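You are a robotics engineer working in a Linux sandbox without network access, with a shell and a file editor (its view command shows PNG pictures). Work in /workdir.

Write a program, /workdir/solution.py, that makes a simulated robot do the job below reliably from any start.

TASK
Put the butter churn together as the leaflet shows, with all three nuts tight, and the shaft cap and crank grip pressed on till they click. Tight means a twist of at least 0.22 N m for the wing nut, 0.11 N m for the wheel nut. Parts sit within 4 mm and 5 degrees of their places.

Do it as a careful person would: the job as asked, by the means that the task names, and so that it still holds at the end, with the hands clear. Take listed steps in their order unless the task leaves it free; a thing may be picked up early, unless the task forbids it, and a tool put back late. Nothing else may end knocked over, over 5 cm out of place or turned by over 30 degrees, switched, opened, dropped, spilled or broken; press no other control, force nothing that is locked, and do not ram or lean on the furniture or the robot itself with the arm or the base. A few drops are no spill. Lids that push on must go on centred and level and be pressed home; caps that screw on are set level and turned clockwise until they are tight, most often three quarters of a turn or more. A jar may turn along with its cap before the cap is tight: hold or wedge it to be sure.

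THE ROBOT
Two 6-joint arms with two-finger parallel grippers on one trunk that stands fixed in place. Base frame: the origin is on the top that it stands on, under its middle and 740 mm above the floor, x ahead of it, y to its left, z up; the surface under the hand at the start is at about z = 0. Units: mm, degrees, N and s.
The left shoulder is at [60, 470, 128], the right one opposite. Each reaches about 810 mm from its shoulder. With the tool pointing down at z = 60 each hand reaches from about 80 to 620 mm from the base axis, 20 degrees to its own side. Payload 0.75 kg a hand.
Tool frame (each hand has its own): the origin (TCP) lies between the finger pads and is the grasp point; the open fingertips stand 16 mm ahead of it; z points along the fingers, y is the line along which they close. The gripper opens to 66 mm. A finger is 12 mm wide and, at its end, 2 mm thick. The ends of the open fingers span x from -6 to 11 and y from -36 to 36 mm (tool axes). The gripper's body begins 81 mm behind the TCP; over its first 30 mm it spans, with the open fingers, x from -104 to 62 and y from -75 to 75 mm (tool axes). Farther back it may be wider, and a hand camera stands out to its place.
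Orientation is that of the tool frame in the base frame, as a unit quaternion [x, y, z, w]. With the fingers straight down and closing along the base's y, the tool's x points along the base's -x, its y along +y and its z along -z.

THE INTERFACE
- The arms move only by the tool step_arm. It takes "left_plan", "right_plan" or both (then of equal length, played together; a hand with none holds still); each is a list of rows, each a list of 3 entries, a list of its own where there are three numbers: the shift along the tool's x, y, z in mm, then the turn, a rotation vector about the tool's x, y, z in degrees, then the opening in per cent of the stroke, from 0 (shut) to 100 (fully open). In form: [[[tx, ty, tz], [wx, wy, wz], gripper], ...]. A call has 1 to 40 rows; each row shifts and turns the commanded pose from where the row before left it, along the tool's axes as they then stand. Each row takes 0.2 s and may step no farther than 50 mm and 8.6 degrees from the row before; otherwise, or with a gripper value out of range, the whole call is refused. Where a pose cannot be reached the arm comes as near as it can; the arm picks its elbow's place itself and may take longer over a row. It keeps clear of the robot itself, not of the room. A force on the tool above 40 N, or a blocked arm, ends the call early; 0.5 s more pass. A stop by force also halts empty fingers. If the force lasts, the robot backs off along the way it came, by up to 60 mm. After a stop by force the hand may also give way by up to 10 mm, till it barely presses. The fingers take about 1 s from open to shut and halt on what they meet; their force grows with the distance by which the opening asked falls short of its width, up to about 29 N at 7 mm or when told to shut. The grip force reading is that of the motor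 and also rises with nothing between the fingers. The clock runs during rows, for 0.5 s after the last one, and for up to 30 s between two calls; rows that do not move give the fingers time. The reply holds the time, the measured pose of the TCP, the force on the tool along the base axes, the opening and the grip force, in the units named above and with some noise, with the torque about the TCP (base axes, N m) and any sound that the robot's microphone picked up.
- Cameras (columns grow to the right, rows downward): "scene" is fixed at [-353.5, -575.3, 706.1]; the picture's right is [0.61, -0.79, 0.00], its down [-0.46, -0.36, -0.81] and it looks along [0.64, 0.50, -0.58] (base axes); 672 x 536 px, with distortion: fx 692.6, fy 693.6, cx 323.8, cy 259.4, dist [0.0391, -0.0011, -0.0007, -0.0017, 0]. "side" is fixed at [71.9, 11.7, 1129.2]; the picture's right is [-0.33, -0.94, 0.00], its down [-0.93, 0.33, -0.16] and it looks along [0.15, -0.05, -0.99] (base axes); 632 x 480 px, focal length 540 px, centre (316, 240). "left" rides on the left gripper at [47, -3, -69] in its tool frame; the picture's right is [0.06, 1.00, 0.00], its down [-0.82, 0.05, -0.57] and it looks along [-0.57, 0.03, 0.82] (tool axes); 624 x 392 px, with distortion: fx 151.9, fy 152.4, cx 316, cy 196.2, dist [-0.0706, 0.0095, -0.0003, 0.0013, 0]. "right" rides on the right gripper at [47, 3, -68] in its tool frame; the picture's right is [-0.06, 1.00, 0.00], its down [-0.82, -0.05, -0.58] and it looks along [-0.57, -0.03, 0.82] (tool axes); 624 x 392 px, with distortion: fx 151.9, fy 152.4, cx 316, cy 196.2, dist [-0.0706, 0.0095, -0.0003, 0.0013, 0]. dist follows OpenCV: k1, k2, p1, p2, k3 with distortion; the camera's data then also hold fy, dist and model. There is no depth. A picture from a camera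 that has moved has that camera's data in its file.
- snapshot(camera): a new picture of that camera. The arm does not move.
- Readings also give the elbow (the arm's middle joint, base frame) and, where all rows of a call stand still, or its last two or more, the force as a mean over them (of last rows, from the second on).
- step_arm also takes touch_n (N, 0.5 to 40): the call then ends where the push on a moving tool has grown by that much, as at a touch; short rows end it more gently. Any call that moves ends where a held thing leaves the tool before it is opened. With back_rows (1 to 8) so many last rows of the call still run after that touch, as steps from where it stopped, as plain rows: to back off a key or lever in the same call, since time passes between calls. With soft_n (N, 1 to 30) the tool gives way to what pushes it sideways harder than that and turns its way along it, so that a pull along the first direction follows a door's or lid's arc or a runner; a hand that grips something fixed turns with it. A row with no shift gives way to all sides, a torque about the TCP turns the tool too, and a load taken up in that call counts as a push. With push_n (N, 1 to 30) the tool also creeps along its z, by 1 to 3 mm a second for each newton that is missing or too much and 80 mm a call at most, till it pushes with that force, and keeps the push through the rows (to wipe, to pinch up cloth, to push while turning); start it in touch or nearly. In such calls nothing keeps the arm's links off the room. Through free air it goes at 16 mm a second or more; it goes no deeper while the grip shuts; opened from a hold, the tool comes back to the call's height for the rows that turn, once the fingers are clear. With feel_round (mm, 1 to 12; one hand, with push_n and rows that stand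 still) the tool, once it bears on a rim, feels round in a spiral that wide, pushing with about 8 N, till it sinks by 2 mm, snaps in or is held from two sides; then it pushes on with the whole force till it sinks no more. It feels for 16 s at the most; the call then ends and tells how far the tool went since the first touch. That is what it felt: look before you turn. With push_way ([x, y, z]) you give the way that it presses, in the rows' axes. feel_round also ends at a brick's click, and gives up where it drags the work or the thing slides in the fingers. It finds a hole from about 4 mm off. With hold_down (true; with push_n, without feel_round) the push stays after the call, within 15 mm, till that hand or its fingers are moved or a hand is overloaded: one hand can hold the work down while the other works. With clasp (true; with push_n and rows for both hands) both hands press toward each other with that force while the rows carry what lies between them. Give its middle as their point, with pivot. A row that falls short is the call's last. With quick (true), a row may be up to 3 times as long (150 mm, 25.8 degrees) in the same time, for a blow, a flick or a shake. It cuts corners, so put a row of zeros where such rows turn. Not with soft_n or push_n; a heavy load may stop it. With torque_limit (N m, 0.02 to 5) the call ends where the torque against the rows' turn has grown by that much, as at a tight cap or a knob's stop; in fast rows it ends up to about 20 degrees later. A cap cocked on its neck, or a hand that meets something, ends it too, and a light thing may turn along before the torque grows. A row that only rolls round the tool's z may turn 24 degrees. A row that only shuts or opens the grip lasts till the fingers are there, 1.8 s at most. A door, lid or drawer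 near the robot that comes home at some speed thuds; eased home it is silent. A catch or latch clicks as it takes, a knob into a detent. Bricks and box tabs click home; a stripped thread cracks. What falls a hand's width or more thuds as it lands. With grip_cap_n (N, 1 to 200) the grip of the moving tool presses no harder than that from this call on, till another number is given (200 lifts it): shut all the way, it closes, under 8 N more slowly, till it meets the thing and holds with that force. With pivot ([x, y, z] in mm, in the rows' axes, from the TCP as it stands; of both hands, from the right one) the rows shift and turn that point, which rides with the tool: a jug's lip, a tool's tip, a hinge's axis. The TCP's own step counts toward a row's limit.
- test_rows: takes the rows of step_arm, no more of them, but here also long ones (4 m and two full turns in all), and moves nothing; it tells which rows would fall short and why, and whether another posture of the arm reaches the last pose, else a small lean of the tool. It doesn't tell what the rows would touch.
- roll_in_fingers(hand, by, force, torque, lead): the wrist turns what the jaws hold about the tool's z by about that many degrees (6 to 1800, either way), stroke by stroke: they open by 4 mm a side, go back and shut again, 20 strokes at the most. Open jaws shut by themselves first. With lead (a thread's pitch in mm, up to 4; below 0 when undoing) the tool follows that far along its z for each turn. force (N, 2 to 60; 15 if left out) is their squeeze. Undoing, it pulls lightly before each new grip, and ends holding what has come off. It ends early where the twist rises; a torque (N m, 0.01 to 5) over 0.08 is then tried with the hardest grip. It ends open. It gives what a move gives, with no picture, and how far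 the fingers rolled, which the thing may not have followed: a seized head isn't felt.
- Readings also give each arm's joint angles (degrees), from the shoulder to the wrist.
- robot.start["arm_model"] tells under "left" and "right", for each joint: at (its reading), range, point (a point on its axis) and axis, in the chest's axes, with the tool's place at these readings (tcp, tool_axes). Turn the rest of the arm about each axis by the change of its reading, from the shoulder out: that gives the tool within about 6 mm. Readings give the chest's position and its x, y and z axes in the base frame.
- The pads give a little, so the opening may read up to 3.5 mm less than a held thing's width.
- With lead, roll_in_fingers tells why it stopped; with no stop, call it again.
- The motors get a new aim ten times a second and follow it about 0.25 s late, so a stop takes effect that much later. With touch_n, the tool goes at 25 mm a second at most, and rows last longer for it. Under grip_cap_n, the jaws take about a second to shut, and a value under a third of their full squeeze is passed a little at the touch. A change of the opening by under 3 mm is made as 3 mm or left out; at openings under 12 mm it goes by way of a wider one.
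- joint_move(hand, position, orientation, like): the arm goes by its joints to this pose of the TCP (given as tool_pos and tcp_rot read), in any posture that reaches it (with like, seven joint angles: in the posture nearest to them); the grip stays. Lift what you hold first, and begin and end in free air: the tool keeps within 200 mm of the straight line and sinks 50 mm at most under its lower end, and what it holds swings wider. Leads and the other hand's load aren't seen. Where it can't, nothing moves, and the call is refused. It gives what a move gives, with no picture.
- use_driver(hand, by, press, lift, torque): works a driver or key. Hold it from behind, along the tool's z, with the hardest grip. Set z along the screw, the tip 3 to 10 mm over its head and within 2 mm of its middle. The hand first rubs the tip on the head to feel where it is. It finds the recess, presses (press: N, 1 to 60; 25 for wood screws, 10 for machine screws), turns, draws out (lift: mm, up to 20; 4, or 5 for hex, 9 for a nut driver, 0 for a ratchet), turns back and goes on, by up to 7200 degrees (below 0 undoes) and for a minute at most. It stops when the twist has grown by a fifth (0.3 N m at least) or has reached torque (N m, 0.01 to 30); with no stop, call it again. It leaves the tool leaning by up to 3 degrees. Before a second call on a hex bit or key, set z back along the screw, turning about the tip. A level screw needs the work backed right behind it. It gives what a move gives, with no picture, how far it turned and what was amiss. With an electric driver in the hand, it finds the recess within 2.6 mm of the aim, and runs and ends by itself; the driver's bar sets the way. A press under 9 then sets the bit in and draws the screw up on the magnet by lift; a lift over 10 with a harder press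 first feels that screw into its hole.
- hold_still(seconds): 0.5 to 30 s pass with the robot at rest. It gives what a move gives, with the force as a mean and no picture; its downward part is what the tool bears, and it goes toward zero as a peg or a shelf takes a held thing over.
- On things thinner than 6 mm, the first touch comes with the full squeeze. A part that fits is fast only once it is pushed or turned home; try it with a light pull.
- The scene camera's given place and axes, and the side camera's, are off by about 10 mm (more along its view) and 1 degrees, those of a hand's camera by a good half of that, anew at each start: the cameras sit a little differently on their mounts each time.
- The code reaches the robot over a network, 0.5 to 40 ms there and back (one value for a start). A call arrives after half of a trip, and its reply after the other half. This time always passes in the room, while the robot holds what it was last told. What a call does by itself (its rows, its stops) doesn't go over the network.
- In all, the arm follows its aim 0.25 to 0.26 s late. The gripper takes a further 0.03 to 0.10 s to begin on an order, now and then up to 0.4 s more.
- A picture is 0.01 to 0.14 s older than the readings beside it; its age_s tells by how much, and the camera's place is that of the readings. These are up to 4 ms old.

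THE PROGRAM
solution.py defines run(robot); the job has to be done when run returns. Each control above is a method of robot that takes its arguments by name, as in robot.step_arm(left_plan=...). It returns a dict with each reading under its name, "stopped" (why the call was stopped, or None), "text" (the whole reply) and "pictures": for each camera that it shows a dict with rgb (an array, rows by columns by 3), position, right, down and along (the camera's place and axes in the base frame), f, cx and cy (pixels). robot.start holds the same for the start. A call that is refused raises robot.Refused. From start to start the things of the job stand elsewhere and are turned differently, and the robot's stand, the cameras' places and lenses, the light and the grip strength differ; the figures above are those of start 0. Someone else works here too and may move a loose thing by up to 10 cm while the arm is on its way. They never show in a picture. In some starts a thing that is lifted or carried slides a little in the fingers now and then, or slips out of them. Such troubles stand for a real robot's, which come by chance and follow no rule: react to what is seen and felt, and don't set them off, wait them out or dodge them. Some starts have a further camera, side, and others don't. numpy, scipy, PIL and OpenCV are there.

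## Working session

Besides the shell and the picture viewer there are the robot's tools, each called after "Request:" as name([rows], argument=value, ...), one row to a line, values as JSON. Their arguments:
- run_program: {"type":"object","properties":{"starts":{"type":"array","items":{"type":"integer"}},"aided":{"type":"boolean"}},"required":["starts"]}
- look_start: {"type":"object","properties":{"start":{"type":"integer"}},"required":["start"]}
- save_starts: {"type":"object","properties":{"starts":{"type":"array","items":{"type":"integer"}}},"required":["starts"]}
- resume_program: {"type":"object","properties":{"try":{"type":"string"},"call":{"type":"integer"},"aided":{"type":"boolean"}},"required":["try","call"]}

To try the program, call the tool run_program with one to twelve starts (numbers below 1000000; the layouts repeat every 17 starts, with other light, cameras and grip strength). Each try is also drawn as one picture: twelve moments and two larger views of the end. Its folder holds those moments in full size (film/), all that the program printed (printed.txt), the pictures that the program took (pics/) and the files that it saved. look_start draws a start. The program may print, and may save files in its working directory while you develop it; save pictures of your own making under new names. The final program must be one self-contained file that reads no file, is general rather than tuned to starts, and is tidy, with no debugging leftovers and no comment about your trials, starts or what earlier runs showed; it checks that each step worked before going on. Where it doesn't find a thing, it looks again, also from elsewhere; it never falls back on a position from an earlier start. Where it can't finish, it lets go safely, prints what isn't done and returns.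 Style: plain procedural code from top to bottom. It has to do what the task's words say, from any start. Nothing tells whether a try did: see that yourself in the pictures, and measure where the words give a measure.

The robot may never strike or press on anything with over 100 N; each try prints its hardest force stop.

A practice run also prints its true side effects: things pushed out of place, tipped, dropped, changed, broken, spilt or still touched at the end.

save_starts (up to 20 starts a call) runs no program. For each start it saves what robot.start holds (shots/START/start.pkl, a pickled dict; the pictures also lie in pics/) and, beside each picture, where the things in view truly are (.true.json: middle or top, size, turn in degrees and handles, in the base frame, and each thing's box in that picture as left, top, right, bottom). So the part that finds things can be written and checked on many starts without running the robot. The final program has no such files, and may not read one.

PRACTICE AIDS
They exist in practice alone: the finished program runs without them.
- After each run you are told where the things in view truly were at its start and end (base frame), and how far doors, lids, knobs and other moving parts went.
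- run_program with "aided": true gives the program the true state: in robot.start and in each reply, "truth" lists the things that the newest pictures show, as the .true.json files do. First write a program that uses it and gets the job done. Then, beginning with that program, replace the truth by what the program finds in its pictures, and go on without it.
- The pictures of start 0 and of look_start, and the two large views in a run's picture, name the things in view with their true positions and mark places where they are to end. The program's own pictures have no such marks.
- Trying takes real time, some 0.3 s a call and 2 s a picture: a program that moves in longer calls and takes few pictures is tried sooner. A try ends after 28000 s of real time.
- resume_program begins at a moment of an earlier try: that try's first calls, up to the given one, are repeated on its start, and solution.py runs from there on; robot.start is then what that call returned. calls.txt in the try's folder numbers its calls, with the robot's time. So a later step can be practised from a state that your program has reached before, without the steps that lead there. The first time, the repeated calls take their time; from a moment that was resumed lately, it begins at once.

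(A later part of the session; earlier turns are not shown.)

```bash
cd /workdir; cat src/d_shapes.py src/e_fit.py src/f_hands.py
```

```text
# ---------------------------------------------------------------- the parts' shapes

def circle(radius, at=(0, 0)):
    a = np.linspace(0, 2 * np.pi, 97)[:-1]
    return np.c_[np.cos(a), np.sin(a)] * radius + at


def rounded(length, width, corner=0.0):
    """Outline of a rectangle with round corners."""
    quarter = circle(corner)[:25:4] + [length / 2 - corner, width / 2 - corner]
    return np.vstack([quarter, quarter[::-1] * [-1, 1], -quarter, quarter[::-1] * [1, -1]])


def repeated(piece, count):
    """Outline made of a piece that repeats round the middle."""
    return np.vstack([np.array(piece) @ rot_z(360 * k / count)[:2, :2].T for k in range(count)])


def filled(outlines, cell):
    """A raster of the area within some outlines, with the origin in its middle."""
    half = int(max(abs(o).max() for o in outlines) / cell) + 3
    raster = np.zeros((2 * half + 1, 2 * half + 1), np.uint8)
    for outline in outlines:
        cv2.fillPoly(raster, [np.round((outline[:, ::-1] / cell + half) * 16).astype(np.int32)], 1, shift=4)
    return raster, half


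def joined(*outlines):
    raster, half = filled(outlines, 0.1)
    contour = cv2.findContours(raster, cv2.RETR_EXTERNAL, cv2.CHAIN_APPROX_NONE)[0][0]
    return (cv2.approxPolyDP(contour, 1.2, True)[:, 0, ::-1] - half) * 0.1


def slab(outline, low, high, hole=False, axes=np.eye(3), rims=(True, True)):
    """An outline drawn out between two heights."""
    raster, half = filled([outline], 0.25)
    depth = cv2.distanceTransform(raster, cv2.DIST_L2, 3) - cv2.distanceTransform(1 - raster, cv2.DIST_L2, 3)
    return Record(outline=outline, low=low, high=high, hole=hole, axes=axes, rims=rims, depth=depth * 0.25, half=half,
                  profile=None)


def turned(profile, at=(0, 0), hole=False, rims=(True, True)):
    """A round piece, from its radius at rising heights."""
    profile = np.array(profile, float)
    return Record(profile=profile, at=np.array(at, float), low=profile[0, 0], high=profile[-1, 0], hole=hole,
                  axes=np.eye(3), rims=rims)


def disc(radius, low, high, at=(0, 0), hole=False, rims=(True, True)):
    return turned([(low, radius), (high, radius)], at, hole, rims)


def depth_in(piece, points):
    """How far points lie inside a piece; negative outside."""
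    local = points @ piece.axes
    if piece.profile is None:
        index = np.clip(np.round(local[:, :2] / 0.25).astype(int) + piece.half, 0, 2 * piece.half)
        across = piece.depth[index[:, 0], index[:, 1]]
    else:
        across = np.interp(local[:, 2], *piece.profile.T) - norm(local[:, :2] - piece.at)
    return across if piece.hole else np.minimum(across, np.minimum(local[:, 2] - piece.low, piece.high - local[:, 2]))


def inside(shape, points):
    solid = np.zeros(len(points), bool)
    near = np.flatnonzero((norm(points[:, :2]) < shape.radius) & (points[:, 2] > 0) & (points[:, 2] < shape.height))
    points = points[near]
    for piece in shape.pieces:
        if piece.hole:
            solid[near] &= ~((depth_in(piece, points) > -0.4) & (points[:, 2] >= piece.low) & (points[:, 2] <= piece.high))
        else:
            solid[near] |= depth_in(piece, points) > 0.4
    return solid


def along_outline(outline, spacing):
    """Evenly spaced points of an outline, with its direction there."""
    closed = np.vstack([outline, outline[:1]])
    run = np.r_[0, np.cumsum(norm(np.diff(closed, axis=0)))]
    marks = np.arange(0.4, run[-1] - 0.3, spacing)
    ahead, behind = (np.c_[np.interp(marks + d, run, closed[:, 0]), np.interp(marks + d, run, closed[:, 1])] for d in (0.3, -0.3))
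    return (ahead + behind) / 2, (ahead - behind) / norm(ahead - behind)[:, None]


def make_shape(pieces, spacing, period=0, clear=False):
    """A part's edges (point, direction), round flanks (axis point, radius, slope) and balls. period: its symmetry."""
    edges, flanks, balls = [np.zeros((0, 6))], [np.zeros((0, 5))], []
    for piece in pieces:
        round_piece = piece.profile is not None
        rims = [circle(r, piece.at) for r in piece.profile[[0, -1], 1]] if round_piece else [piece.outline] * 2
        for outline, z, shown in zip(rims, (piece.low, piece.high), piece.rims):
            xy, way = along_outline(outline, min(spacing, np.ptp(outline) / 6))
            if shown:
                edges.append(np.c_[np.c_[xy, np.full(len(xy), z)] @ piece.axes.T, np.c_[way, 0 * way[:, 0]] @ piece.axes.T])
        if piece.hole:
            continue
        levels = np.arange(piece.low + 1, piece.high - 0.9, spacing)
        if round_piece:
            radii = [np.interp(levels + d, *piece.profile.T) for d in (0, 0.5, -0.5)]
            flanks.append(np.c_[np.tile(piece.at, (len(levels), 1)), levels, radii[0], radii[1] - radii[2]])
        elif len(piece.outline) == 4:
            edges += [np.c_[np.tile(corner, (len(levels), 1)), levels, np.tile(UP, (len(levels), 1))] for corner in piece.outline]
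        widest = circle(piece.profile[:, 1].max(), piece.at) if round_piece else piece.outline
        if np.ptp(widest, axis=0).max() < 16:
            balls.append(rod((*widest.mean(0), piece.low + 2), (*widest.mean(0), piece.high - 2), np.ptp(widest[:, 0]) / 2))
        else:
            xy = along_outline(widest, 7)[0]
            for z in np.arange(piece.high - 1, piece.low, -14):
                balls.append(np.c_[np.c_[xy, np.full(len(xy), z)] @ piece.axes.T, np.full(len(xy), 1.5)])
    edges, balls = np.vstack(edges), np.vstack(balls)
    return Record(pieces=pieces, clear=clear, edges=edges, flanks=np.vstack(flanks), balls=balls, period=period,
                  radius=(norm(balls[:, :2]) + balls[:, 3]).max() + 2.5, height=max((p.high for p in pieces if p.axes[2, 2] > 0.9)) + 10)


def square(side):
    return repeated([(side / 2, side / 2)], 4)


def gear(teeth, root, tip, root_width, middle_width, tip_width):
    flank = np.array([(root, root_width / 2), (0.45 * root + 0.55 * tip, middle_width / 2), (tip, tip_width / 2)])
    return repeated(np.vstack([flank * [1, -1], flank[::-1]]), teeth)


STUD, AXLE, CORK_HOLE, CRANK = 72.0, 50.0, -33.0, 29.0
TOP, BOTTOM, NEITHER = (False, True), (True, False), (False, False)


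def make_shapes():
    ends = ((STUD, 0), (-STUD, 0))
    wing = np.array([(7.5, 3), (15.7, 6.2), (18, 15.5), (17.2, 18.2), (14, 19.8), (10.5, 19.4), (6.5, 11)])
    return {
        "base": make_shape([slab(rounded(190, 130, 14), 0, 10), disc(59, 10, 15.5, rims=TOP), disc(55, 10, 15.5, hole=True, rims=TOP)]
                           + [piece for at in ends for piece in (
                               disc(7, 10, 13, at, rims=TOP), disc(3.7, 13, 148, at, rims=TOP))], 5, 180),
        "jar": make_shape([disc(52, 0, 112), disc(49, 4, 112, hole=True, rims=TOP), disc(11, 4, 31.5, rims=TOP),
                           disc(6.6, 30, 31.5, hole=True, rims=TOP)], 5, clear=True),
        "holder": make_shape([disc(22, 0, 26)], 3),
        "shaft": make_shape([disc(3.5, 0, 25, rims=BOTTOM), disc(9, 25, 29), slab(square(8), 29, 94, rims=NEITHER),
                             disc(3.5, 96, 136, rims=NEITHER), slab(square(5), 136, 151, rims=NEITHER),
                             disc(2, 152, 158, rims=TOP)], 2, 90),
        "paddle": make_shape([slab(repeated([(10.8, -3), (40.8, -3), (40.8, 3), (10.8, 3), (10.8, 10.8)], 4), 0, 30),
                              slab(square(8.7), 0, 30, hole=True, rims=TOP)], 3, 90),
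        "seal": make_shape([disc(48, 0, 11, rims=BOTTOM), disc(55, 11, 14), disc(43.4, 0, 14, hole=True)], 4),
        "lid": make_shape([slab(joined(circle(58.3), rounded(172, 30, 8), circle(15, (0, AXLE))), 0, 14), disc(12, 14, 26),
                           disc(3.7, 14, 47, (0, AXLE)), disc(2.7, 47, 55, (0, AXLE), rims=TOP), disc(3.9, 0, 26, hole=True, rims=TOP),
                           disc(9.6, 0, 14, (0, CORK_HOLE), True, TOP)] + [disc(4.6, 0, 14, at, True, TOP) for at in ends], 4, 360),
        "wing nut": make_shape([disc(7.8, 0, 11.3), slab(wing, -2, 2, axes=rot_x(90)), slab(wing * [-1, 1], -2, 2, axes=rot_x(90)),
                                disc(4.4, 0, 11.3, hole=True)], 1.2, 180),
        "cork": make_shape([turned([(0, 8.2), (2, 9.2), (11, 9.2)], rims=BOTTOM), disc(12.9, 11, 25.3)], 1.5),
        "pinion": make_shape([slab(gear(10, 9, 13.8, 3.8, 3, 1.5) @ rot_z(18)[:2, :2].T, 0, 9.7), disc(8, 9.7, 16, rims=TOP),
                              slab(square(5.9), 0, 16, hole=True, rims=TOP)], 1.2, 180),
        "cap": make_shape([turned([(0, 8), (12.5, 8), (14.2, 7.2)]), disc(2.4, 0, 7, hole=True, rims=BOTTOM)], 1.2),
        "spacer": make_shape([disc(9.4, 0, 12), disc(4.4, 0, 12, hole=True)], 1.2),
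        "wheel": make_shape([slab(gear(32, 35.5, 40.3, 5, 3.4, 1.4) @ rot_z(5.625)[:2, :2].T, 0, 10, rims=TOP), disc(11, 10, 19),
                             disc(7, 10, 12, (CRANK, 0), rims=TOP), disc(2.8, 12, 27, (CRANK, 0), rims=TOP),
                             disc(3.9, 0, 19, hole=True, rims=TOP)], 2, 360),
        "wheel nut": make_shape([disc(7.8, 0, 11, rims=BOTTOM), slab(repeated([polar(12.2, 0)[:2], polar(11, 22.5)[:2]], 8), 11, 21.5)], 1.2, 45),
        "grip": make_shape([turned([(0, 7.5), (24, 7.5), (29, 8.5), (36, 10.2), (42, 10.3), (45.5, 9.5), (47.5, 7.5), (48, 5)], rims=BOTTOM),
                            disc(3.5, 0, 15, hole=True, rims=BOTTOM)], 1.5),
        "wheel from afar": make_shape([disc(38.5, 0, 10, rims=TOP), disc(11, 10, 19), disc(7, 10, 12, (CRANK, 0), rims=TOP),
                                       disc(2.8, 12, 27, (CRANK, 0), rims=TOP)], 3, 360),
        "pinion from afar": make_shape([disc(12.3, 0, 9.7), disc(8, 9.7, 16, rims=TOP)], 2),
        "wheel nut from afar": make_shape([disc(7.8, 0, 11, rims=BOTTOM), disc(11.7, 11, 21.5)], 2),
        "crank pin": make_shape([disc(7, 10, 12, (CRANK, 0), rims=TOP), disc(2.8, 12, 27, (CRANK, 0), rims=TOP)], 1, 360),
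        "shaft's top": make_shape([slab(square(5), 136, 151, rims=NEITHER), disc(2, 152, 158, rims=TOP)], 1, 90),
        "pinion's hole": make_shape([disc(8, 9.7, 16, rims=NEITHER), slab(square(5.9), 0, 16, hole=True, rims=TOP)], 0.5, 90),
    }


# ---------------------------------------------------------------- fitting shapes to the edges in pictures

RAY_STEPS = np.r_[0.8, 1.6, 2.5, 4:30:2, 30:130:5]
ON_TABLE = np.array([1, 1, 0, 0, 0, 1.0])


def edge_maps(view):
    """The products of the picture's colour slopes, in units of its noise."""
    if not hasattr(view, "slopes"):
        image = blur(np.sqrt(view.rgb.astype(np.float32) + 3), 0.8)
        grey = image.mean(2, keepdims=True)
        image = grey + 1.6 * (image - grey)
        du, dv = cv2.Scharr(image, cv2.CV_32F, 1, 0), cv2.Scharr(image, cv2.CV_32F, 0, 1)
        slopes = np.dstack([(du * du).sum(2), (du * dv).sum(2), (dv * dv).sum(2)])
        noise = np.percentile(slopes[..., 0] + slopes[..., 2], 35)
        view.slopes = slopes / np.float32(max(noise, 3.0))
    return view.slopes


def unseen(view, points, solids):
    """Which points are off the picture, or behind the fingers or some solids (shape, place, axes)."""
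    pixels = project(view, points)
    hidden = (pixels < 3).any(1) | (pixels > np.array(view.rgb.shape[1::-1]) - 4).any(1)
    way = view.eye - points
    length = norm(way)[:, None]
    marks = (points[:, None] + (way / length)[:, None] * np.minimum(RAY_STEPS, length)[..., None]).reshape(-1, 3)
    for shape, p, axes in solids:
        if not shape.clear:
            hidden |= inside(shape, (marks - p) @ axes).reshape(len(points), -1).any(1)
    x, y, z = np.moveaxis((view.eye - (way / length)[:, None] * np.minimum(np.arange(16, 110, 3), length)[..., None] - view.p) @ view.axes, 2, 0)
    back, out = 16 - z, abs(y) - view.opening / 2
    return hidden | ((back > -1.5) & (abs(x - PAD) < 6.5 + 0.25 * back) & (out > -0.7) & (out < 4.5 + 0.27 * back)).any(1)


def seen_edges(view, shape, p, axes, others=()):
    """Points and directions, in the part's axes, of the edges that this view should show."""
    eye = (view.eye - p) @ axes
    points, ways = [shape.edges[:, :3]], [shape.edges[:, 3:]]
    middle, radius, slope = shape.flanks[:, :3], shape.flanks[:, 3], shape.flanks[:, 4]
    to_eye = eye - middle
    cosine = (radius + slope * to_eye[:, 2]) / np.maximum(norm(to_eye[:, :2]), 1e-6)
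    shows = abs(cosine) < 0.9
    for side in (1, -1):
        a = np.arctan2(to_eye[shows, 1], to_eye[shows, 0]) + side * np.arccos(cosine[shows])
        out = np.c_[np.cos(a), np.sin(a), 0 * a]
        points.append(middle[shows] + out * radius[shows, None])
        ways.append(UP + out * slope[shows, None])
    points, ways = np.vstack(points), np.vstack(ways)
    solids = [(shape, p, axes)] + [(part.shape, part.p, part.axes) for part in others]
    shown = ~unseen(view, points @ axes.T + p, solids)
    return points[shown], ways[shown]


def edge_tracks(views, shape, p, axes, others, pivot, basis):
    """For each view: pixels and normals of the edges, and how the pixels move with the part's six freedoms."""
    tracks = []
    for view in views:
        points, ways = seen_edges(view, shape, p, axes, others)
        points, ways = points @ axes.T + p, ways @ axes.T
        pixels = project(view, points)
        tangent = project(view, points + 0.1 * ways) - pixels
        scale = 0.1 * view.matrix[0, 0] / norm(points - view.eye)
        long = norm(tangent) > 0.3 * scale
        points, pixels, tangent = points[long], pixels[long], tangent[long] / norm(tangent[long])[:, None]
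        shifts = [0.1 * b for b in basis.T] + [np.cross(0.1 * DEG * b, points - pivot) for b in basis.T]
        motion = np.stack([project(view, points + s) - pixels for s in shifts], 2) / 0.1
        if len(points):
            tracks.append((edge_maps(view), pixels, tangent[:, ::-1] * [1, -1], motion))
    return tracks


def across_edges(slopes, pixels, normals):
    """Squared slope across and along the edges, at pixels (..., edge, 2)."""
    s = sample(slopes, pixels)
    u, v = normals.T
    across = s[..., 0] * u * u + 2 * s[..., 1] * u * v + s[..., 2] * v * v
    return np.maximum(across, 0), np.maximum(s[..., 0] + s[..., 2] - across, 0)


def edge_support(tracks, steps):
    """How well the pictures bear out the edges, from 0 to about 1, after each of these steps."""
    total, count = 0, 0
    for slopes, pixels, normals, motion in tracks:
        some = np.s_[::max(len(pixels) * len(steps) // 400000, 1)]
        shifted = pixels[some] + np.einsum("nuk,hk->hnu", motion[some], steps)
        across, along = across_edges(slopes, shifted, normals[some])
        support = (across - along) / (across + along + 6) * (0.6 + 0.4 * across / (across + 150))
        total, count = total + support.mean(1) * len(pixels), count + len(pixels)
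    return total / max(count, 1) + np.zeros(len(steps))


def edge_misfits(tracks, reach):
    """Distance to the picture's edge along each normal, its weight, and how it changes with the six freedoms."""
    offsets = np.arange(-reach - 1, reach + 1.1, 0.5)
    misfits, weights, changes = [], [], []
    for slopes, pixels, normals, motion in tracks:
        across, along = across_edges(slopes, pixels + offsets[:, None, None] * normals, normals)
        strength = np.sqrt(across)
        peaks = (strength[2:-2] >= strength[1:-3]) & (strength[2:-2] > strength[3:-1]) & (across[2:-2] > along[2:-2])
        merit = peaks * np.sqrt(strength[2:-2]) * np.exp(-0.5 * (offsets[2:-2, None] / (0.6 * reach)) ** 2)
        best, each = merit.argmax(0) + 2, np.arange(len(pixels))
        three = [strength[best + d, each] for d in (-2, 0, 2)]
        misfits.append(offsets[best] + np.clip(peak_offset(three), -0.5, 0.5))
        weights.append((merit.max(0) > 0) * three[1] ** 2 / (three[1] ** 2 + 12))
        changes.append(np.einsum("nu,nuk->nk", normals, motion))
    return np.concatenate(misfits), np.concatenate(weights), np.vstack(changes)


def fit(views, shape, p, axes, spread, others=(), pivot=None, basis=np.eye(3), search=True):
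    """Fits a shape to the views, starting from a pose that is known to within spread (3 mm, 3 degrees along basis).

    Gives place, axes and the edges' support."""
    spread, total = np.array(spread, float), np.zeros(6)
    pivot = p if pivot is None else pivot
    widest = 3 + spread[3:].argmax()
    if spread[widest] > 10:
        angles = np.linspace(-1, 1, 2 * int(spread[widest] / 14 + 0.5) + 1)
        turns = [rot(a * spread[widest] * basis[:, widest - 3]) for a in angles]
        spread[widest] = 6
        fits = [fit(views, shape, pivot + turn @ (p - pivot), turn @ axes, spread, others, pivot, basis) for turn in turns]
        return fits[int(np.argmax([support for _, _, support in fits] - 0.02 * angles ** 2))]
    free = spread > 0
    dice = np.random.default_rng(0)
    for stage in ((1.0, 0.25) if search else ()) + (None,) * 5:
        tracks = edge_tracks(views, shape, p, axes, others, pivot, basis)
        if sum(len(track[1]) for track in tracks) < 12:
            return p, axes, 0.0
        if stage:
            steps = dice.uniform(-1.5, 1.5, (1500, 6)) * spread * stage
            for shrink in (0.25, 0.1, 0):
                merit = edge_support(tracks, steps) - 0.01 * (((total + steps)[:, free] / spread[free]) ** 2).sum(1)
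                best = steps[np.argsort(-merit)[:10]]
                steps = np.vstack([best, np.repeat(best, 30, 0) + dice.normal(0, shrink * stage, (300, 6)) * spread])
            step = best[0]
        else:
            misfit, weight, change = edge_misfits(tracks, 2)
            step = np.zeros(6)
            for _ in range(3):
                w = weight / (1 + ((misfit - change @ step) / 0.5) ** 2) / 1.5 ** 2
                a = change[:, free]
                step[free] = np.linalg.solve(a.T @ (a * w[:, None]) + np.diag(spread[free] ** -2),
                                             a.T @ (w * misfit) - total[free] / spread[free] ** 2)
        total += step
        turn = rot(basis @ step[3:])
        p, axes, pivot = pivot + turn @ (p - pivot) + basis @ step[:3], turn @ axes, pivot + basis @ step[:3]
    return p, axes, float(edge_support(tracks, step[None])[0])


def crispness(views, part):
    """The mean strength of the pictures' edges along those of a fitted part."""
    tracks = edge_tracks(views, part.shape, part.p, part.axes, (), part.p, np.eye(3))
    return np.sqrt(np.concatenate([across_edges(*track[:3])[0] for track in tracks] + [[0]])).mean()


def evidence(view, shape, p, axes, support):
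    """How many edge points of a fitted shape a view bears out."""
    return support * len(seen_edges(view, shape, p, axes)[0])


def edges_near(view, pixels, normals):
    return edge_misfits([(edge_maps(view), pixels, normals, np.zeros((len(pixels), 2, 6)))], 2)[:2]


def clear_edges(view, part):
    """Pixels and normals of those of a part's edges that a view shows clearly."""
    for _, pixels, normals, _ in edge_tracks([view], part.shape, part.p, part.axes, (), part.p, np.eye(3)):
        misfit, weight = edges_near(view, pixels, normals)
        clear = (weight > 0.7) & (abs(misfit) < 1)
        return (pixels + misfit[:, None] * normals)[clear], normals[clear]
    return np.zeros((0, 2)), np.zeros((0, 2))


def share_in_place(view, pixels, normals):
    """The share of some edges that a view still shows where they were, in the direction in which it is least."""
    if len(pixels) < 12:
        return 0.0
    misfit, weight = edges_near(view, pixels, normals)
    pull = (normals @ circle(1)[:48:4].T) ** 4
    return ((((weight > 0.4) & (abs(misfit) < 0.7)) @ pull + 0.5) / (pull.sum(0) + 1)).min()
# ---------------------------------------------------------------- fine moves

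SWINGING = np.array([1, 0, 0, 1, 0, 1], bool)


def jacobian(q):
    """Shift (mm) and turn (degrees) of the tool for each degree of each joint."""
    p, axes, _ = forward(q)
    moves = [forward(q + 0.01 * unit) for unit in np.eye(6)]
    return np.array([np.r_[p1 - p, rot_vector(axes1 @ axes.T)] for p1, axes1, _ in moves]).T / 0.01


def settle(arm, p, axes, tolerance=0.5, points=np.zeros((1, 3)), back=16, tries=6):
    """Comes down to a pose again and again along the same way, till some points of the tool are in place within tolerance.

    Each joint then rests on the same side of its friction, and stays there when the tool goes on downward."""
    if not within_reach(arm, p, axes, 604, 3):
        raise Trouble("the %s arm does not reach there" % arm.name)
    goal = joints_for(arm, p, axes)
    above = np.where(SWINGING, 0, joints_for(arm, p + back * UP, axes) - goal)
    retreat = np.where(SWINGING, 1.0, np.copysign(np.maximum(abs(above), 2 * SLACK + 0.5), above))
    bias = arm.settled[1] * (norm(goal - arm.settled[0]) < 25)
    for gain in (0.9, 0.6, 0.5, 0.4, 0.4, 0.4)[:tries]:
        aim = goal - sag(goal) - SLACK * np.sign(retreat) + bias
        drive(arm, [aim + retreat, aim + retreat, aim + (above + retreat * ~SWINGING) / 2, aim + above / 2, aim], 6)
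        bias = np.clip(bias + gain * (goal - arm.q), -5, 5)
        miss = arm.p - p + points @ (arm.axes - axes).T
        note('    settle', miss[0], arm.q - goal)
        if norm(miss[:, :2]).max() < tolerance and abs(miss[0, 2]) < 1 + 2 * tolerance:
            break
        if norm(miss[0]) > 20:
            arm.rows = np.inf
            reset_aim(arm)
            raise Trouble("the %s arm does not get to where it is sent" % arm.name)
    arm.settled, arm.level = (goal, bias), arm.p[2]
    return miss


def shift(arm, by, turn=(0, 0, 0), about=None, step=4.0, still=0, **options):
    """Moves the aim by so much, leaving its lead on the arm as it is; the turn is in base axes, about a point."""
    about = arm.p if about is None else about
    count = int(max(norm(by) / 12, norm(turn) / 7)) + 1
    aims = []
    for t in np.linspace(0, 1, count + 1)[1:]:
        swung = rot(t * np.array(turn, float))
        aims.append(arm.aim - arm.q + joints_for(arm, about + t * np.array(by) + swung @ (arm.p - about), swung @ arm.axes))
    return drive(arm, aims, step, still, **options)


def sink(arm, z, stride=5.0):
    """Lowers the settled tool to height z in strides, never leaning hard on what it meets; tells whether it got there."""
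    while arm.p[2] > z + 0.7:
        before = arm.p[2]
        lag = before - arm.level
        if lag > 7.5 or lag > 2.5 and arm.force[2] > 15:
            return False
        by = min(stride, before - z, stride + 4 - lag)
        arm.level -= by
        if shift(arm, -by * UP, step=3):
            return False
        note('    sink', by, arm.p[2] - arm.level, arm.p, arm.force)
        if before - arm.p[2] > 0.4 * stride:
            arm.level = max(arm.level, arm.p[2] - 4)
    return True


def ease_off(arm, lead):
    """After sinking onto something, takes the aim back up till it leads by so much at most."""
    if arm.p[2] - arm.level > lead + 0.5:
        by = arm.p[2] - arm.level - lead
        shift(arm, by * UP)
        arm.level += by


def edge_up(arm, p, axes):
    """Takes up what is left of the way to a pose in a few small shifts."""
    for share in (1, 0.7, 0.7, 0.5):
        turn = rot_vector(axes @ arm.axes.T)
        if norm(p - arm.p) < 1.7 and norm(turn) < 4:
            break
        shift(arm, share * (p - arm.p), turn, still=1)


def move_to(arm, p, axes=None, step=20.0):
    """Goes along a straight line."""
    return follow(arm, line_of(arm, arm.p, arm.axes, p, arm.axes if axes is None else axes), step)


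def strain(arm, force, at):
    """How far the joints' aims must lead for the tool to push with a force at a point."""
    return jacobian(arm.q).T @ np.r_[force * 1e-3, np.cross(at - arm.p, force) * 1e-3 * DEG] / DEG / STIFFNESS


def bear_down(arm, at, force):
    """Pushes down at a point, harder and harder up to a force, till something clicks or gives way."""
    clicks, z = world.clicks, arm.p[2]
    for _ in range(force // 2):
        more = strain(arm, -np.clip(0.7 * (force - norm(arm.force)), -3, 4) * UP, at)
        if world.clicks > clicks or arm.p[2] < z - 11 or drive(arm, [arm.aim + more], still=2):
            break
        note('press', arm.p[2] - z, arm.force, world.clicks)


# ---------------------------------------------------------------- looking closely

def view_poses(arm, target, toward, distance):
    """Tool poses from which the camera sees the target from that direction, the handiest first."""
    eye, poses = target + distance * toward, []
    out = bearing(target - arm.shoulder)
    for yaw in range(-150, 151, 30):
        for pitch in (0, 20, 40, 60):
            axes = facing(out + yaw, 0)
            axes = rot_z(out) @ rot_y(-pitch) @ rot_z(-out) @ axes
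            _, y, z = -toward @ axes @ arm.mount_axes
            _, top_y, top_z = (0.35 * UP - toward) @ axes @ arm.mount_axes
            p = eye - axes @ (arm.mount + arm.errors[14:17])
            if z > 0.6 and -0.8 < y / z < -0.1 and -1.2 < top_y / top_z < -0.1 and p[2] > 40 and within_reach(arm, p, axes, 590):
                q = joints_for(arm, p, axes)
                poses.append((abs(q - arm.q) @ [1, 1, 1, 0.5, 0.5, 0.3] + 150 * (1 - z) + 0.3 * abs(q[3]), p, axes))
    return [pose[1:] for pose in sorted(poses, key=lambda pose: pose[0])]


def look_from(arm, target, azimuths, elevations, distances):
    """A picture of the target from the first of these places that the arm can get to, or None."""
    balls, load = obstacles(arm), load_balls(arm)
    for distance in distances:
        for azimuth in azimuths:
            for elevation in elevations:
                toward = polar(np.cos(elevation * DEG), azimuth, np.sin(elevation * DEG))
                for p, axes in view_poses(arm, target, toward, distance)[:5]:
                    q = joints_for(arm, p, axes)
                    path = clearance(arm, q, balls, load=load) > 16 and route(arm, arm.q, q)
                    if path:
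                        go(arm, path)
                        return look(arm)
    return None


def look_round(arm, target, distance, elevations, sides):
    """Pictures of the target from these sides, counted from the side of the arm's shoulder."""
    home, arm.grip = bearing(arm.shoulder - target) + world.dice.uniform(-15, 15) * (world.setbacks > 0), 66.0
    if not route(arm, arm.q, joints_for(arm, *parking(arm))):
        park(arm)
    views = [look_from(arm, target, home + side + np.array([0, 20, -20]), elevations, distance * np.array([1, 1.3]))
             or look_from(arm, target, home + side * np.array([0.5, 1, 0]), (*elevations, 80), distance * np.array([1, 1.3, 1.8]))
             for side in sides]
    return [view for view in views if view]


def nearest_arm(p):
    return min(world.arms, key=lambda arm: norm(arm.shoulder - p))


def parking(arm):
    return at_height(arm.shoulder + polar(250, 0), 260), facing(0)


def park(arm):
    travel(arm, *parking(arm))


def make_way(arm):
    """Parks the other arm."""
    for other in world.arms:
        if other is not arm and norm(other.p - parking(other)[0]) > 40:
            park(other)
```

```bash
cd /workdir; cat src/g_handle.py
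```

```text
# ---------------------------------------------------------------- taking parts and setting them down

# How each upright part is taken: radius and height of the point between the pads, the lowest level for the
# fingertips, the width there, and the bearings of the closing line.
ALL_ROUND = range(0, 180, 15)
GRIPS = {
    "jar": (50.5, 97, 82, 3, range(0, 360, 15)),
    "shaft": (0, 113, 100, 7, ALL_ROUND),
    "paddle": (0, 23, 15, 30.5, (45, 135)),
    "seal": (49.2, 12, 3, 11.6, range(0, 360, 15)),
    "lid": (0, 21, 16, 24, ALL_ROUND),
    "wing nut": (0, 9, 5, 15.6, [90]),
    "cork": (0, 19, 13, 26, ALL_ROUND),
    "pinion": (0, 6, 2.5, 26.5, range(18, 180, 36)),
    "cap": (0, 8, 3, 16, ALL_ROUND),
    "spacer": (0, 7, 2.5, 19, ALL_ROUND),
    "wheel": (0, 15, 11.5, 22, ALL_ROUND),
    "wheel nut": (0, 16, 9, 22.6, np.arange(22.5, 180, 45)),
    "grip": (0, 39, 28, 20.6, ALL_ROUND),
}
# For a part on its side or on its head: the height along its axis at which it is taken, and the width there.
LYING_GRIPS = {"wing nut": (15.5, 36), "grip": (38, 20.6), "cork": (17, 25.8), "cap": (8.5, 16), "spacer": (8, 18.8),
               "pinion": (7.5, 26.5), "wheel nut": (15, 23)}
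# How a part lies on its side: its axes and the height of its origin.
LYING = {"wing nut": (rot_x(90), 7.8), "grip": (rot_y(86), 7.5), "cork": (rot_y(90), 12.9), "cap": (rot_y(90), 8),
         "spacer": (rot_y(90), 9.4), "pinion": (rot_y(90), 12.8), "wheel nut": (rot_y(90), 11.5)}
# How far the hand can lean over when it stands a part up, and from what tilt the part then rights itself.
LEANS = {"wing nut": (46, 25), "grip": (58, 3)}
PITCHES, LYING_PITCHES, ROLLS = (0, 15, -15, 30, -30), (0, 20, -20, 30, -30, 39, -39), (0, 7, -7)


# The least support by which a part counts as seen; glass, teeth and thin steel show their edges less clearly.
FAINT = {"jar": 0.18, "shaft": 0.2, "wheel": 0.18, "pinion": 0.24, "wing nut": 0.28, "wheel nut": 0.28, "grip": 0.4}


def is_seen(part, support):
    return support > FAINT.get(part.name, 0.3)


def named(name, slot=0):
    return [part for part in world.parts if part.name == name][slot]


def upright(part):
    return part.axes[2, 2] > 0.9


def on_head(axes):
    return axes[2, 2] < -0.9


def overturned(axes):
    """Whether a part is on its head or, as a wing nut can be, propped on its wings."""
    return axes[2, 2] < -0.3


def middle(part):
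    return part.p + part.axes[:, 2] * (part.shape.height - 10) / 2


def grasps(part, pitches, rolls=(0,)):
    """The ways to take a part: pose of the tool, the point between the pads and the part's width there."""
    if upright(part):
        radius, height, floor, width, bearings = GRIPS[part.name]
        own = bearing(part.axes[:, 0])
        spots = [(part.p + part.axes @ polar(radius, b, height), own + b) for b in bearings]
        floor += part.p[2]
    else:
        (height, width), floor = LYING_GRIPS[part.name], 0.0
        bearings = range(0, 180, 20) if on_head(part.axes) else [bearing(part.axes[:, 2]) + 90]
        spots = [(part.p + height * part.axes[:, 2], closing) for closing in bearings]
    top = part.p[2] + (part.shape.balls @ np.r_[part.axes[2], 1]).max()
    wings = part.axes[:, 0] * (part.name == "wing nut")
    opening = width + (9 if width > 31 else 16)
    pad = 1.0 if part.name == "wheel nut" and upright(part) else PAD  # it is turned about the wrist's own axis
    for spot, closing in spots:
        for yaw in (closing + 90, closing - 90):
            slope = np.clip(0.6 * np.arcsin(wings[2]) / DEG, -20, 20) * np.sign(wings @ polar(1, yaw + 90))
            for pitch in pitches:
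                point = spot + polar(19 * abs(wings[2]) * np.tan(pitch * DEG), yaw)  # over the lower wing's tip
                for roll in rolls if abs(wings[2]) < 0.15 else (0,):
                    axes = rot_z(yaw) @ rot_x(slope + roll) @ facing(0, pitch)
                    tip = floor + 5 * abs(axes[2, 0]) + (opening / 2 + 2) * abs(axes[2, 1])
                    beyond = max((point[2] - tip) / -axes[2, 2], -3 if wings.any() else 2.5)
                    beyond = beyond if upright(part) else min(beyond, 1.4 * height - 7)
                    p = point + axes @ [-pad, 0, beyond - 16]
                    yield Record(p=p, axes=axes, point=point, width=width, opening=opening, pitch=pitch, roll=roll,
                                 rise=max(top - tip, 0) + 16, in_hand=(part.p - p) @ axes, in_hand_axes=axes.T @ part.axes)


def strain_of_pose(arm, p, axes, rise, opening, balls, margin):
    """How awkward it is to come down to a pose from above; None if it cannot be done."""
    if not (within_reach(arm, p, axes, 598) and within_reach(arm, p + rise * UP, axes, 598)):
        return None
    q = joints_for(arm, p, axes)
    gap = clearance(arm, q, balls, opening)
    if gap > margin:
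        gap = min(gap, clearance(arm, joints_for(arm, p + rise * UP, axes), balls, opening))
    if gap < margin:
        return None
    stretch = norm(p - WRIST * axes[:, 2] - arm.shoulder)
    return 0.05 * abs(q[5]) + 0.1 * abs(q[3]) + 0.5 * max(stretch - 575, 0) + 1.5 * max(14 - gap, 0)


def pegs(part):
    """The balls of a part's axle or pin, which the hand must keep off."""
    balls = part.shape.balls
    return balls[(part.name in ("lid", "wheel")) & (balls[:, 2] > 15) & (norm(balls[:, :2]) > 20)]


def ranked_grasps(arm, part, pitches, rolls=(0,)):
    balls, ranked = np.vstack([things(but=part), moved(pegs(part), part.p, part.axes)]), []
    for grasp in grasps(part, pitches, rolls):
        cost = strain_of_pose(arm, grasp.p, grasp.axes, grasp.rise + 10, grasp.opening, balls, 3 if part.p[2] < 9 else 0)
        if cost is not None:
            grasp.cost = cost + 0.6 * abs(grasp.pitch) + 2 * abs(grasp.roll) + world.dice.uniform(0, 4 * world.setbacks)
            ranked.append(grasp)
    return sorted(ranked, key=lambda grasp: grasp.cost)


def holding_pose(hold, p, axes):
    """The tool's pose that puts a held part at this pose."""
    tool = axes @ hold.in_hand_axes.T
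    return p - tool @ hold.in_hand, tool


def neighbours(part, within=130):
    return [other for other in world.parts if other is not getattr(part, "stands_for", part) and other.found
            and norm((other.p - part.p)[:2]) < within]


def refit(part, views, spread=3.0):
    """Fits a resting part to some views; gives the support. A lying wing nut may have rolled onto a wing."""
    yaw = 2 * spread if part.shape.period or not upright(part) else 0
    roll = 8 * (part.name == "wing nut" and not upright(part))
    part.p, part.axes, support = fit(views, part.shape, part.p, part.axes, [spread, spread, 0, roll, 0, yaw], neighbours(part),
                                     middle(part), rot_z(bearing(part.axes[:, 2])))
    return support


def carry_along(arm):
    """Updates the held part's pose from the tool's."""
    part = arm.held
    part.p, part.axes = arm.p + arm.axes @ part.in_hand, arm.axes @ part.in_hand_axes


def come_down_on(arm, part, grasp):
    """Brings the open fingers round a part, by sight."""
    p, axes = holding_pose(grasp, part.p, part.axes)
    travel(arm, p + (grasp.rise + 10) * UP, axes)
    views = [look(arm)]
    support = refit(part, views)
    note('hover', part.name, arm.name, grasp.pitch, '%.2f' % support)
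    if not is_seen(part, support):
        raise Trouble("the %s is not where it was" % part.name)
    p, axes = holding_pose(grasp, part.p, part.axes)
    settle(arm, p + grasp.rise * UP, axes, 0.9, back=10, tries=3)
    depth = p[2] - 0.8 * (not upright(part))
    if not sink(arm, depth, 10) and arm.force[2] < 4.5:  # it is only the joints' friction that holds the hand up
        arm.level = arm.p[2]
        sink(arm, depth)
    ease_off(arm, 2)
    support = refit(part, views + [look(arm)], 1.5)
    p, axes = holding_pose(grasp, part.p, part.axes)
    note('at grasp', (arm.p - p) @ axes, '%.2f' % support)
    if not is_seen(part, support) or arm.p[2] > p[2] + 4:
        relax(arm)
        move_to(arm, arm.p + (grasp.rise + 10) * UP)
        raise Trouble("the fingers do not get round the %s" % part.name)
    if abs((p - arm.p) @ axes[:, 0]) > 2:
        edge_up(arm, at_height(p, arm.p[2]), axes)


def take(arm, part, grasp):
    """Takes a part with the grasp, as it lies now, and lifts it a little."""
    make_way(arm)
    set_fingers(arm, grasp.opening)
    come_down_on(arm, part, grasp)
    set_fingers(arm, 0)
    note('shut', arm.opening, grasp.width)
    if not max(grasp.width - 4.5, 1.2) < arm.opening < grasp.width + 4:
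        set_fingers(arm, grasp.opening)
        move_to(arm, arm.p + (grasp.rise + 10) * UP)
        part.dropped = True
        raise Trouble("the fingers have not got hold of the %s" % part.name)
    arm.held, part.grasp, part.width, part.in_holder = part, grasp, grasp.width, False
    part.in_hand, part.in_hand_axes = (part.p - arm.p) @ arm.axes, arm.axes.T @ part.axes
    part.in_hand[1], part.pinch = grasp.in_hand[1], (grasp.point - grasp.p) @ grasp.axes
    view = look(arm)
    fitted = fit_in_hand(view, part, [0.7, 1, 0.3, 0.7, 0.3, 3])
    part.support = fitted[2]
    keep_hold(arm, view, fitted)
    move_to(arm, arm.p + 30 * UP, step=8)
    measure_hold(arm, look(arm))


def fit_in_hand(view, part, spread, slid=0):
    """Fits a held part to a view, with the spread given along the tool's axes; it may have slid along its own axis."""
    turns = part.shape.period > 0 or part.name in ("jar", "seal") or not upright(part)
    axes = view.axes @ part.in_hand_axes
    return fit([view], part.shape, view.p + view.axes @ part.in_hand - slid * axes[:, 2], axes,
               np.r_[spread[:5], spread[5] * turns], (), view.p + view.axes @ part.pinch, view.axes)


def keep_hold(arm, view, fitted):
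    """Takes a fit as the way the held part sits in the fingers, and remembers where the view shows its edges."""
    part = arm.held
    note('hold', part.name, (fitted[0] - view.p) @ view.axes - part.in_hand, rot_vector(view.axes.T @ fitted[1] @ part.in_hand_axes.T), fitted[2])
    part.p, part.axes, _ = fitted
    part.in_hand, part.in_hand_axes = (part.p - view.p) @ view.axes, view.axes.T @ part.axes
    part.edges = clear_edges(view, part)
    carry_along(arm)


def measure_hold(arm, view):
    """Finds anew how the held part sits in the fingers if its edges have moved in the picture.

    The worse it fits compared with when it was taken, the wider it is looked for."""
    part = arm.held
    carry_along(arm)
    share = share_in_place(view, *part.edges)
    note('in place', part.name, '%.2f' % share, len(part.edges[0]), seen(part.name))
    if share > 0.5:
        return
    best, slide = fit_in_hand(view, part, [1.5, 1.5, 1, 1, 1 if part.name == "shaft" else 2, 3]), 2 + 0.05 * part.shape.height
    searches = [(0.85, (3, 1.5, slide, 3, 22, 6), 0), (0.65, (3, 1.5, slide, 15, 10, 6), 0), (0.5, (3, 1.5, slide, 3, 100, 6), 0)]
    if part.name == "shaft":
        searches = [(0.85 + slid / 200, (2, 1, 5, 1.5, 15, 15), slid) for slid in (0, 12, 24, 36)]
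    near = best
    for below, spread, slid in searches:
        if (near if slid else best)[2] < below * part.support:
            wide = fit_in_hand(view, part, spread, slid)
            note('  near, far', evidence(view, part.shape, *best), evidence(view, part.shape, *wide), best[2], wide[2], part.support)
            gain = 1.4 if norm(wide[0] - best[0]) < 3.5 and wide[1][:, 2] @ best[1][:, 2] > np.cos(6 * DEG) else 1.15
            if wide[2] > gain * best[2] and evidence(view, part.shape, *wide) > gain * evidence(view, part.shape, *best) + 10:
                best = wide
    keep_hold(arm, view, best)


def has_slid(part):
    """Tells whether a held part has tilted in the fingers; its grasp is then taken to be as it is now."""
    slid = part.in_hand_axes[:, 2] @ part.grasp.in_hand_axes[:, 2] < np.cos(5 * DEG)
    if slid:
        part.grasp = Record(**{**vars(part.grasp), "in_hand": part.in_hand, "in_hand_axes": part.in_hand_axes})
    return slid


def relax(arm):
    """Takes the strain out of the arm where it stands."""
    drive(arm, [arm.q - sag(arm.q)], 4)


def let_go(arm):
    part = arm.held
    carry_along(arm)
    relax(arm)
    set_fingers(arm, part.grasp.opening)
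    arm.held = None
    move_to(arm, arm.p + (part.grasp.rise + 10) * UP, step=10)


def footprint(part):
    return moved(part.shape.balls, part.p, part.axes) * [1, 1, 0, 1]


def free_spots(part, keep_off):
    """Spots of the table with room for a part, the roomy and near ones first."""
    spots = MAP[::8, ::8].reshape(-1, 3).astype(float)
    reach = np.min([norm((spots - arm.shoulder)[:, :2]) for arm in world.arms], 0)
    spots = np.array([spot for spot in spots[(reach > 240) & (reach < 545)] if cv2.pointPolygonTest(world.table, spot[:2], False) > 0])
    balls = np.vstack([footprint(other) for other in world.parts if other.found and other is not part] + list(keep_off)
                      + [TRUNK[TRUNK[:, 2] < 120] + [0, 0, 0, 25], world.leaflet_balls + [0, 0, 0, 25]])
    spare = np.array([(norm(balls[:, :2] - spot[:2]) - balls[:, 3]).min() for spot in spots])
    spare -= part.shape.radius if upright(part) else part.shape.height - 10
    order = np.argsort(0.15 * norm(spots - part.p) - np.minimum(spare, 55))
    return spots[order][spare[order] > 14]


def tilt_left(part, grasp):
    """How far from upright a part still is when the hand leans over as far as it can; 90 if it would not stand then.

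    For an overturned part: how far from lying on its side."""
    most, steady = LEANS.get(part.name, (46, 15))
    tilt = np.arccos(np.clip(-grasp.in_hand_axes[2, 2], -1, 1)) / DEG - 90 * overturned(grasp.axes @ grasp.in_hand_axes)
    return max(tilt - most, 0) if tilt - most < steady else 90


def set_down_poses(part, grasp, spot):
    """Poses of a held part on the table at a spot: upright or on its side if it can be, or else as it lay."""
    tilt, way, axes = tilt_left(part, grasp), np.cross(UP, grasp.in_hand_axes[2]), grasp.axes @ grasp.in_hand_axes
    way, z = way / max(norm(way), 1e-9), (grasp.p + grasp.axes @ grasp.in_hand)[2]
    if tilt < 90 and overturned(axes):
        z, axes = LYING[part.name][1] + 20 * np.sin(tilt * DEG), rot(way * (90 + tilt))
    elif tilt < 90:
        z, axes = 7.6 * np.sin(tilt * DEG), rot(way * tilt)
    return [(spot + z * UP, rot_z(yaw) @ axes) for yaw in range(0, 360, 20)]


def handy_poses(arm, part, grasp, spot, balls):
    """The four handiest poses in which an arm can set a part down at a spot."""
    poses = [(strain_of_pose(arm, *holding_pose(grasp, p, axes), grasp.rise + 14, grasp.opening, balls, 4), n, p, axes)
             for n, (p, axes) in enumerate(set_down_poses(part, grasp, spot))]
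    return [pose[2:] for pose in sorted(pose for pose in poses if pose[0] is not None)[:4]]


def at_rest(part, p, axes):
    """The part as it will rest once it is let go at this pose."""
    if axes[2, 2] > 0.9:
        p, axes = at_height(p, 0), rot_z(bearing(axes[:, 0]))
    elif not on_head(axes) and part.name != "wing nut":
        lying, z = LYING[part.name]
        p, axes = at_height(p, z), rot_z(bearing(axes[:, 2]) - bearing(lying[:, 2])) @ lying
    return Record(**{**vars(part), "p": p, "axes": axes, "stands_for": part})


def plan_shifting(part, spots, suits):
    """An arm and a grasp with which a part can be brought to one of the spots so that it suits there, and its pose."""
    choices = [(tilt_left(part, grasp) // 8, grasp.cost, arm.name, n, arm, grasp) for arm in world.arms
               for n, grasp in enumerate(ranked_grasps(arm, part, PITCHES if upright(part) else LYING_PITCHES, ROLLS))]
    balls, tried = things(but=part), {}
    for *_, arm, grasp in sorted(choices):
        kind = arm.name, grasp.pitch, grasp.roll, round(grasp.in_hand_axes[0, 2])
        tried[kind] = tried.get(kind, 0) + 1
        if tried[kind] > 2:
            continue
        for spot in [spot for spot in spots if norm((spot - arm.shoulder)[:2]) < 585 + 3 * abs(grasp.pitch)][:25]:
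            for p, axes in handy_poses(arm, part, grasp, spot, balls):
                if suits(at_rest(part, p, axes)):
                    return arm, grasp, p, axes
    return None


def set_down(arm, p, axes):
    """Sets the held part down on the table at a pose, and looks where it has come to rest."""
    part = arm.held
    tool = holding_pose(part.grasp, p, axes)[1]
    travel(arm, p - tool @ part.in_hand + 30 * UP, tool)
    measure_hold(arm, look(arm))
    if has_slid(part):
        raise Trouble("the %s has slid in the fingers" % part.name)
    tool_p = p - tool @ part.in_hand
    settle(arm, tool_p + 14 * UP, tool, 2, back=10, tries=1)
    sink(arm, tool_p[2] - 1.5, 8)
    note('set down', arm.p - tool_p, arm.force)
    let_go(arm)
    rest = at_rest(part, p, axes)
    part.p, part.axes = at_height(part.p, rest.p[2]), rest.axes
    support = refit(part, [look(arm)], 4)
    part.dropped |= not (is_seen(part, support) and upright(part))
    note('rests', part.p, '%.2f' % support, seen(part.name))


def shift_part(part, arm, grasp, p, axes):
    """Takes a part and sets it down elsewhere on the table."""
    note('shift', part.name, arm.name, grasp.pitch, grasp.roll, part.p, '->', p, axes[:, 2])
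    take(arm, part, grasp)
    set_down(arm, p, axes)


def put_back(arm):
    """Sets the held part down on a free spot near by."""
    part, base = arm.held, named("base")
    carry_along(arm)
    if norm((part.p - base.p)[:2]) < 90:
        follow(arm, raised(arm, arm.q, arm.p[2] + max(190 - part.p[2], 15)) or [arm.q], 8)
    measure_hold(arm, look(arm))
    has_slid(part)
    balls = things()
    for spot in free_spots(part, [np.array([np.r_[base.p, 110]])]):
        for p, axes in handy_poses(arm, part, part.grasp, spot, balls):
            if route(arm, arm.q, joints_for(arm, *holding_pose(part.grasp, p + 30 * UP, axes)), 7):
                note('put back', part.name, p)
                return set_down(arm, p, axes)
    raise Trouble("there is no room to set the %s down" % part.name)


def clear_away(part, keep_off):
    """Sets a part down out of the way, within the working arm's reach if it can be."""
    examine(part)
    spots = free_spots(part, keep_off)
    plan = (plan_shifting(part, [spot for spot in spots if norm((spot - world.worker.shoulder)[:2]) < 550], stands_or_can)
            or plan_shifting(part, spots, stands_or_can) or plan_shifting(part, spots, lambda rest: True))
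    if plan:
        shift_part(part, *plan)
    return bool(plan)


def can_be_taken(part):
    """Whether a hand can take a part so that it can then stand upright."""
    pitches = (0, 15, -15) if upright(part) else LYING_PITCHES
    return any(tilt_left(part, grasp) < 90 for arm in world.arms for grasp in ranked_grasps(arm, part, pitches, ROLLS))


def stands_or_can(part):
    return upright(part) or can_be_taken(part)


def make_room(part):
    """Clears away a loose part that keeps the hands from this one; tells whether there was one."""
    loose = sorted((other for other in neighbours(part) if other.name in GRIPS and not other.fitted and not other.in_holder),
                   key=lambda other: norm(other.p - part.p))
    for group in [[other] for other in loose] + [loose]:
        everything, world.parts = world.parts, [other for other in world.parts if not any(other is one for one in group)]
        freed = can_be_taken(part)
        world.parts = everything
        if freed and any(clear_away(other, [np.array([np.r_[part.p, 90], np.r_[named("base").p, 140]])]) for other in group):
            return True
    return False
```

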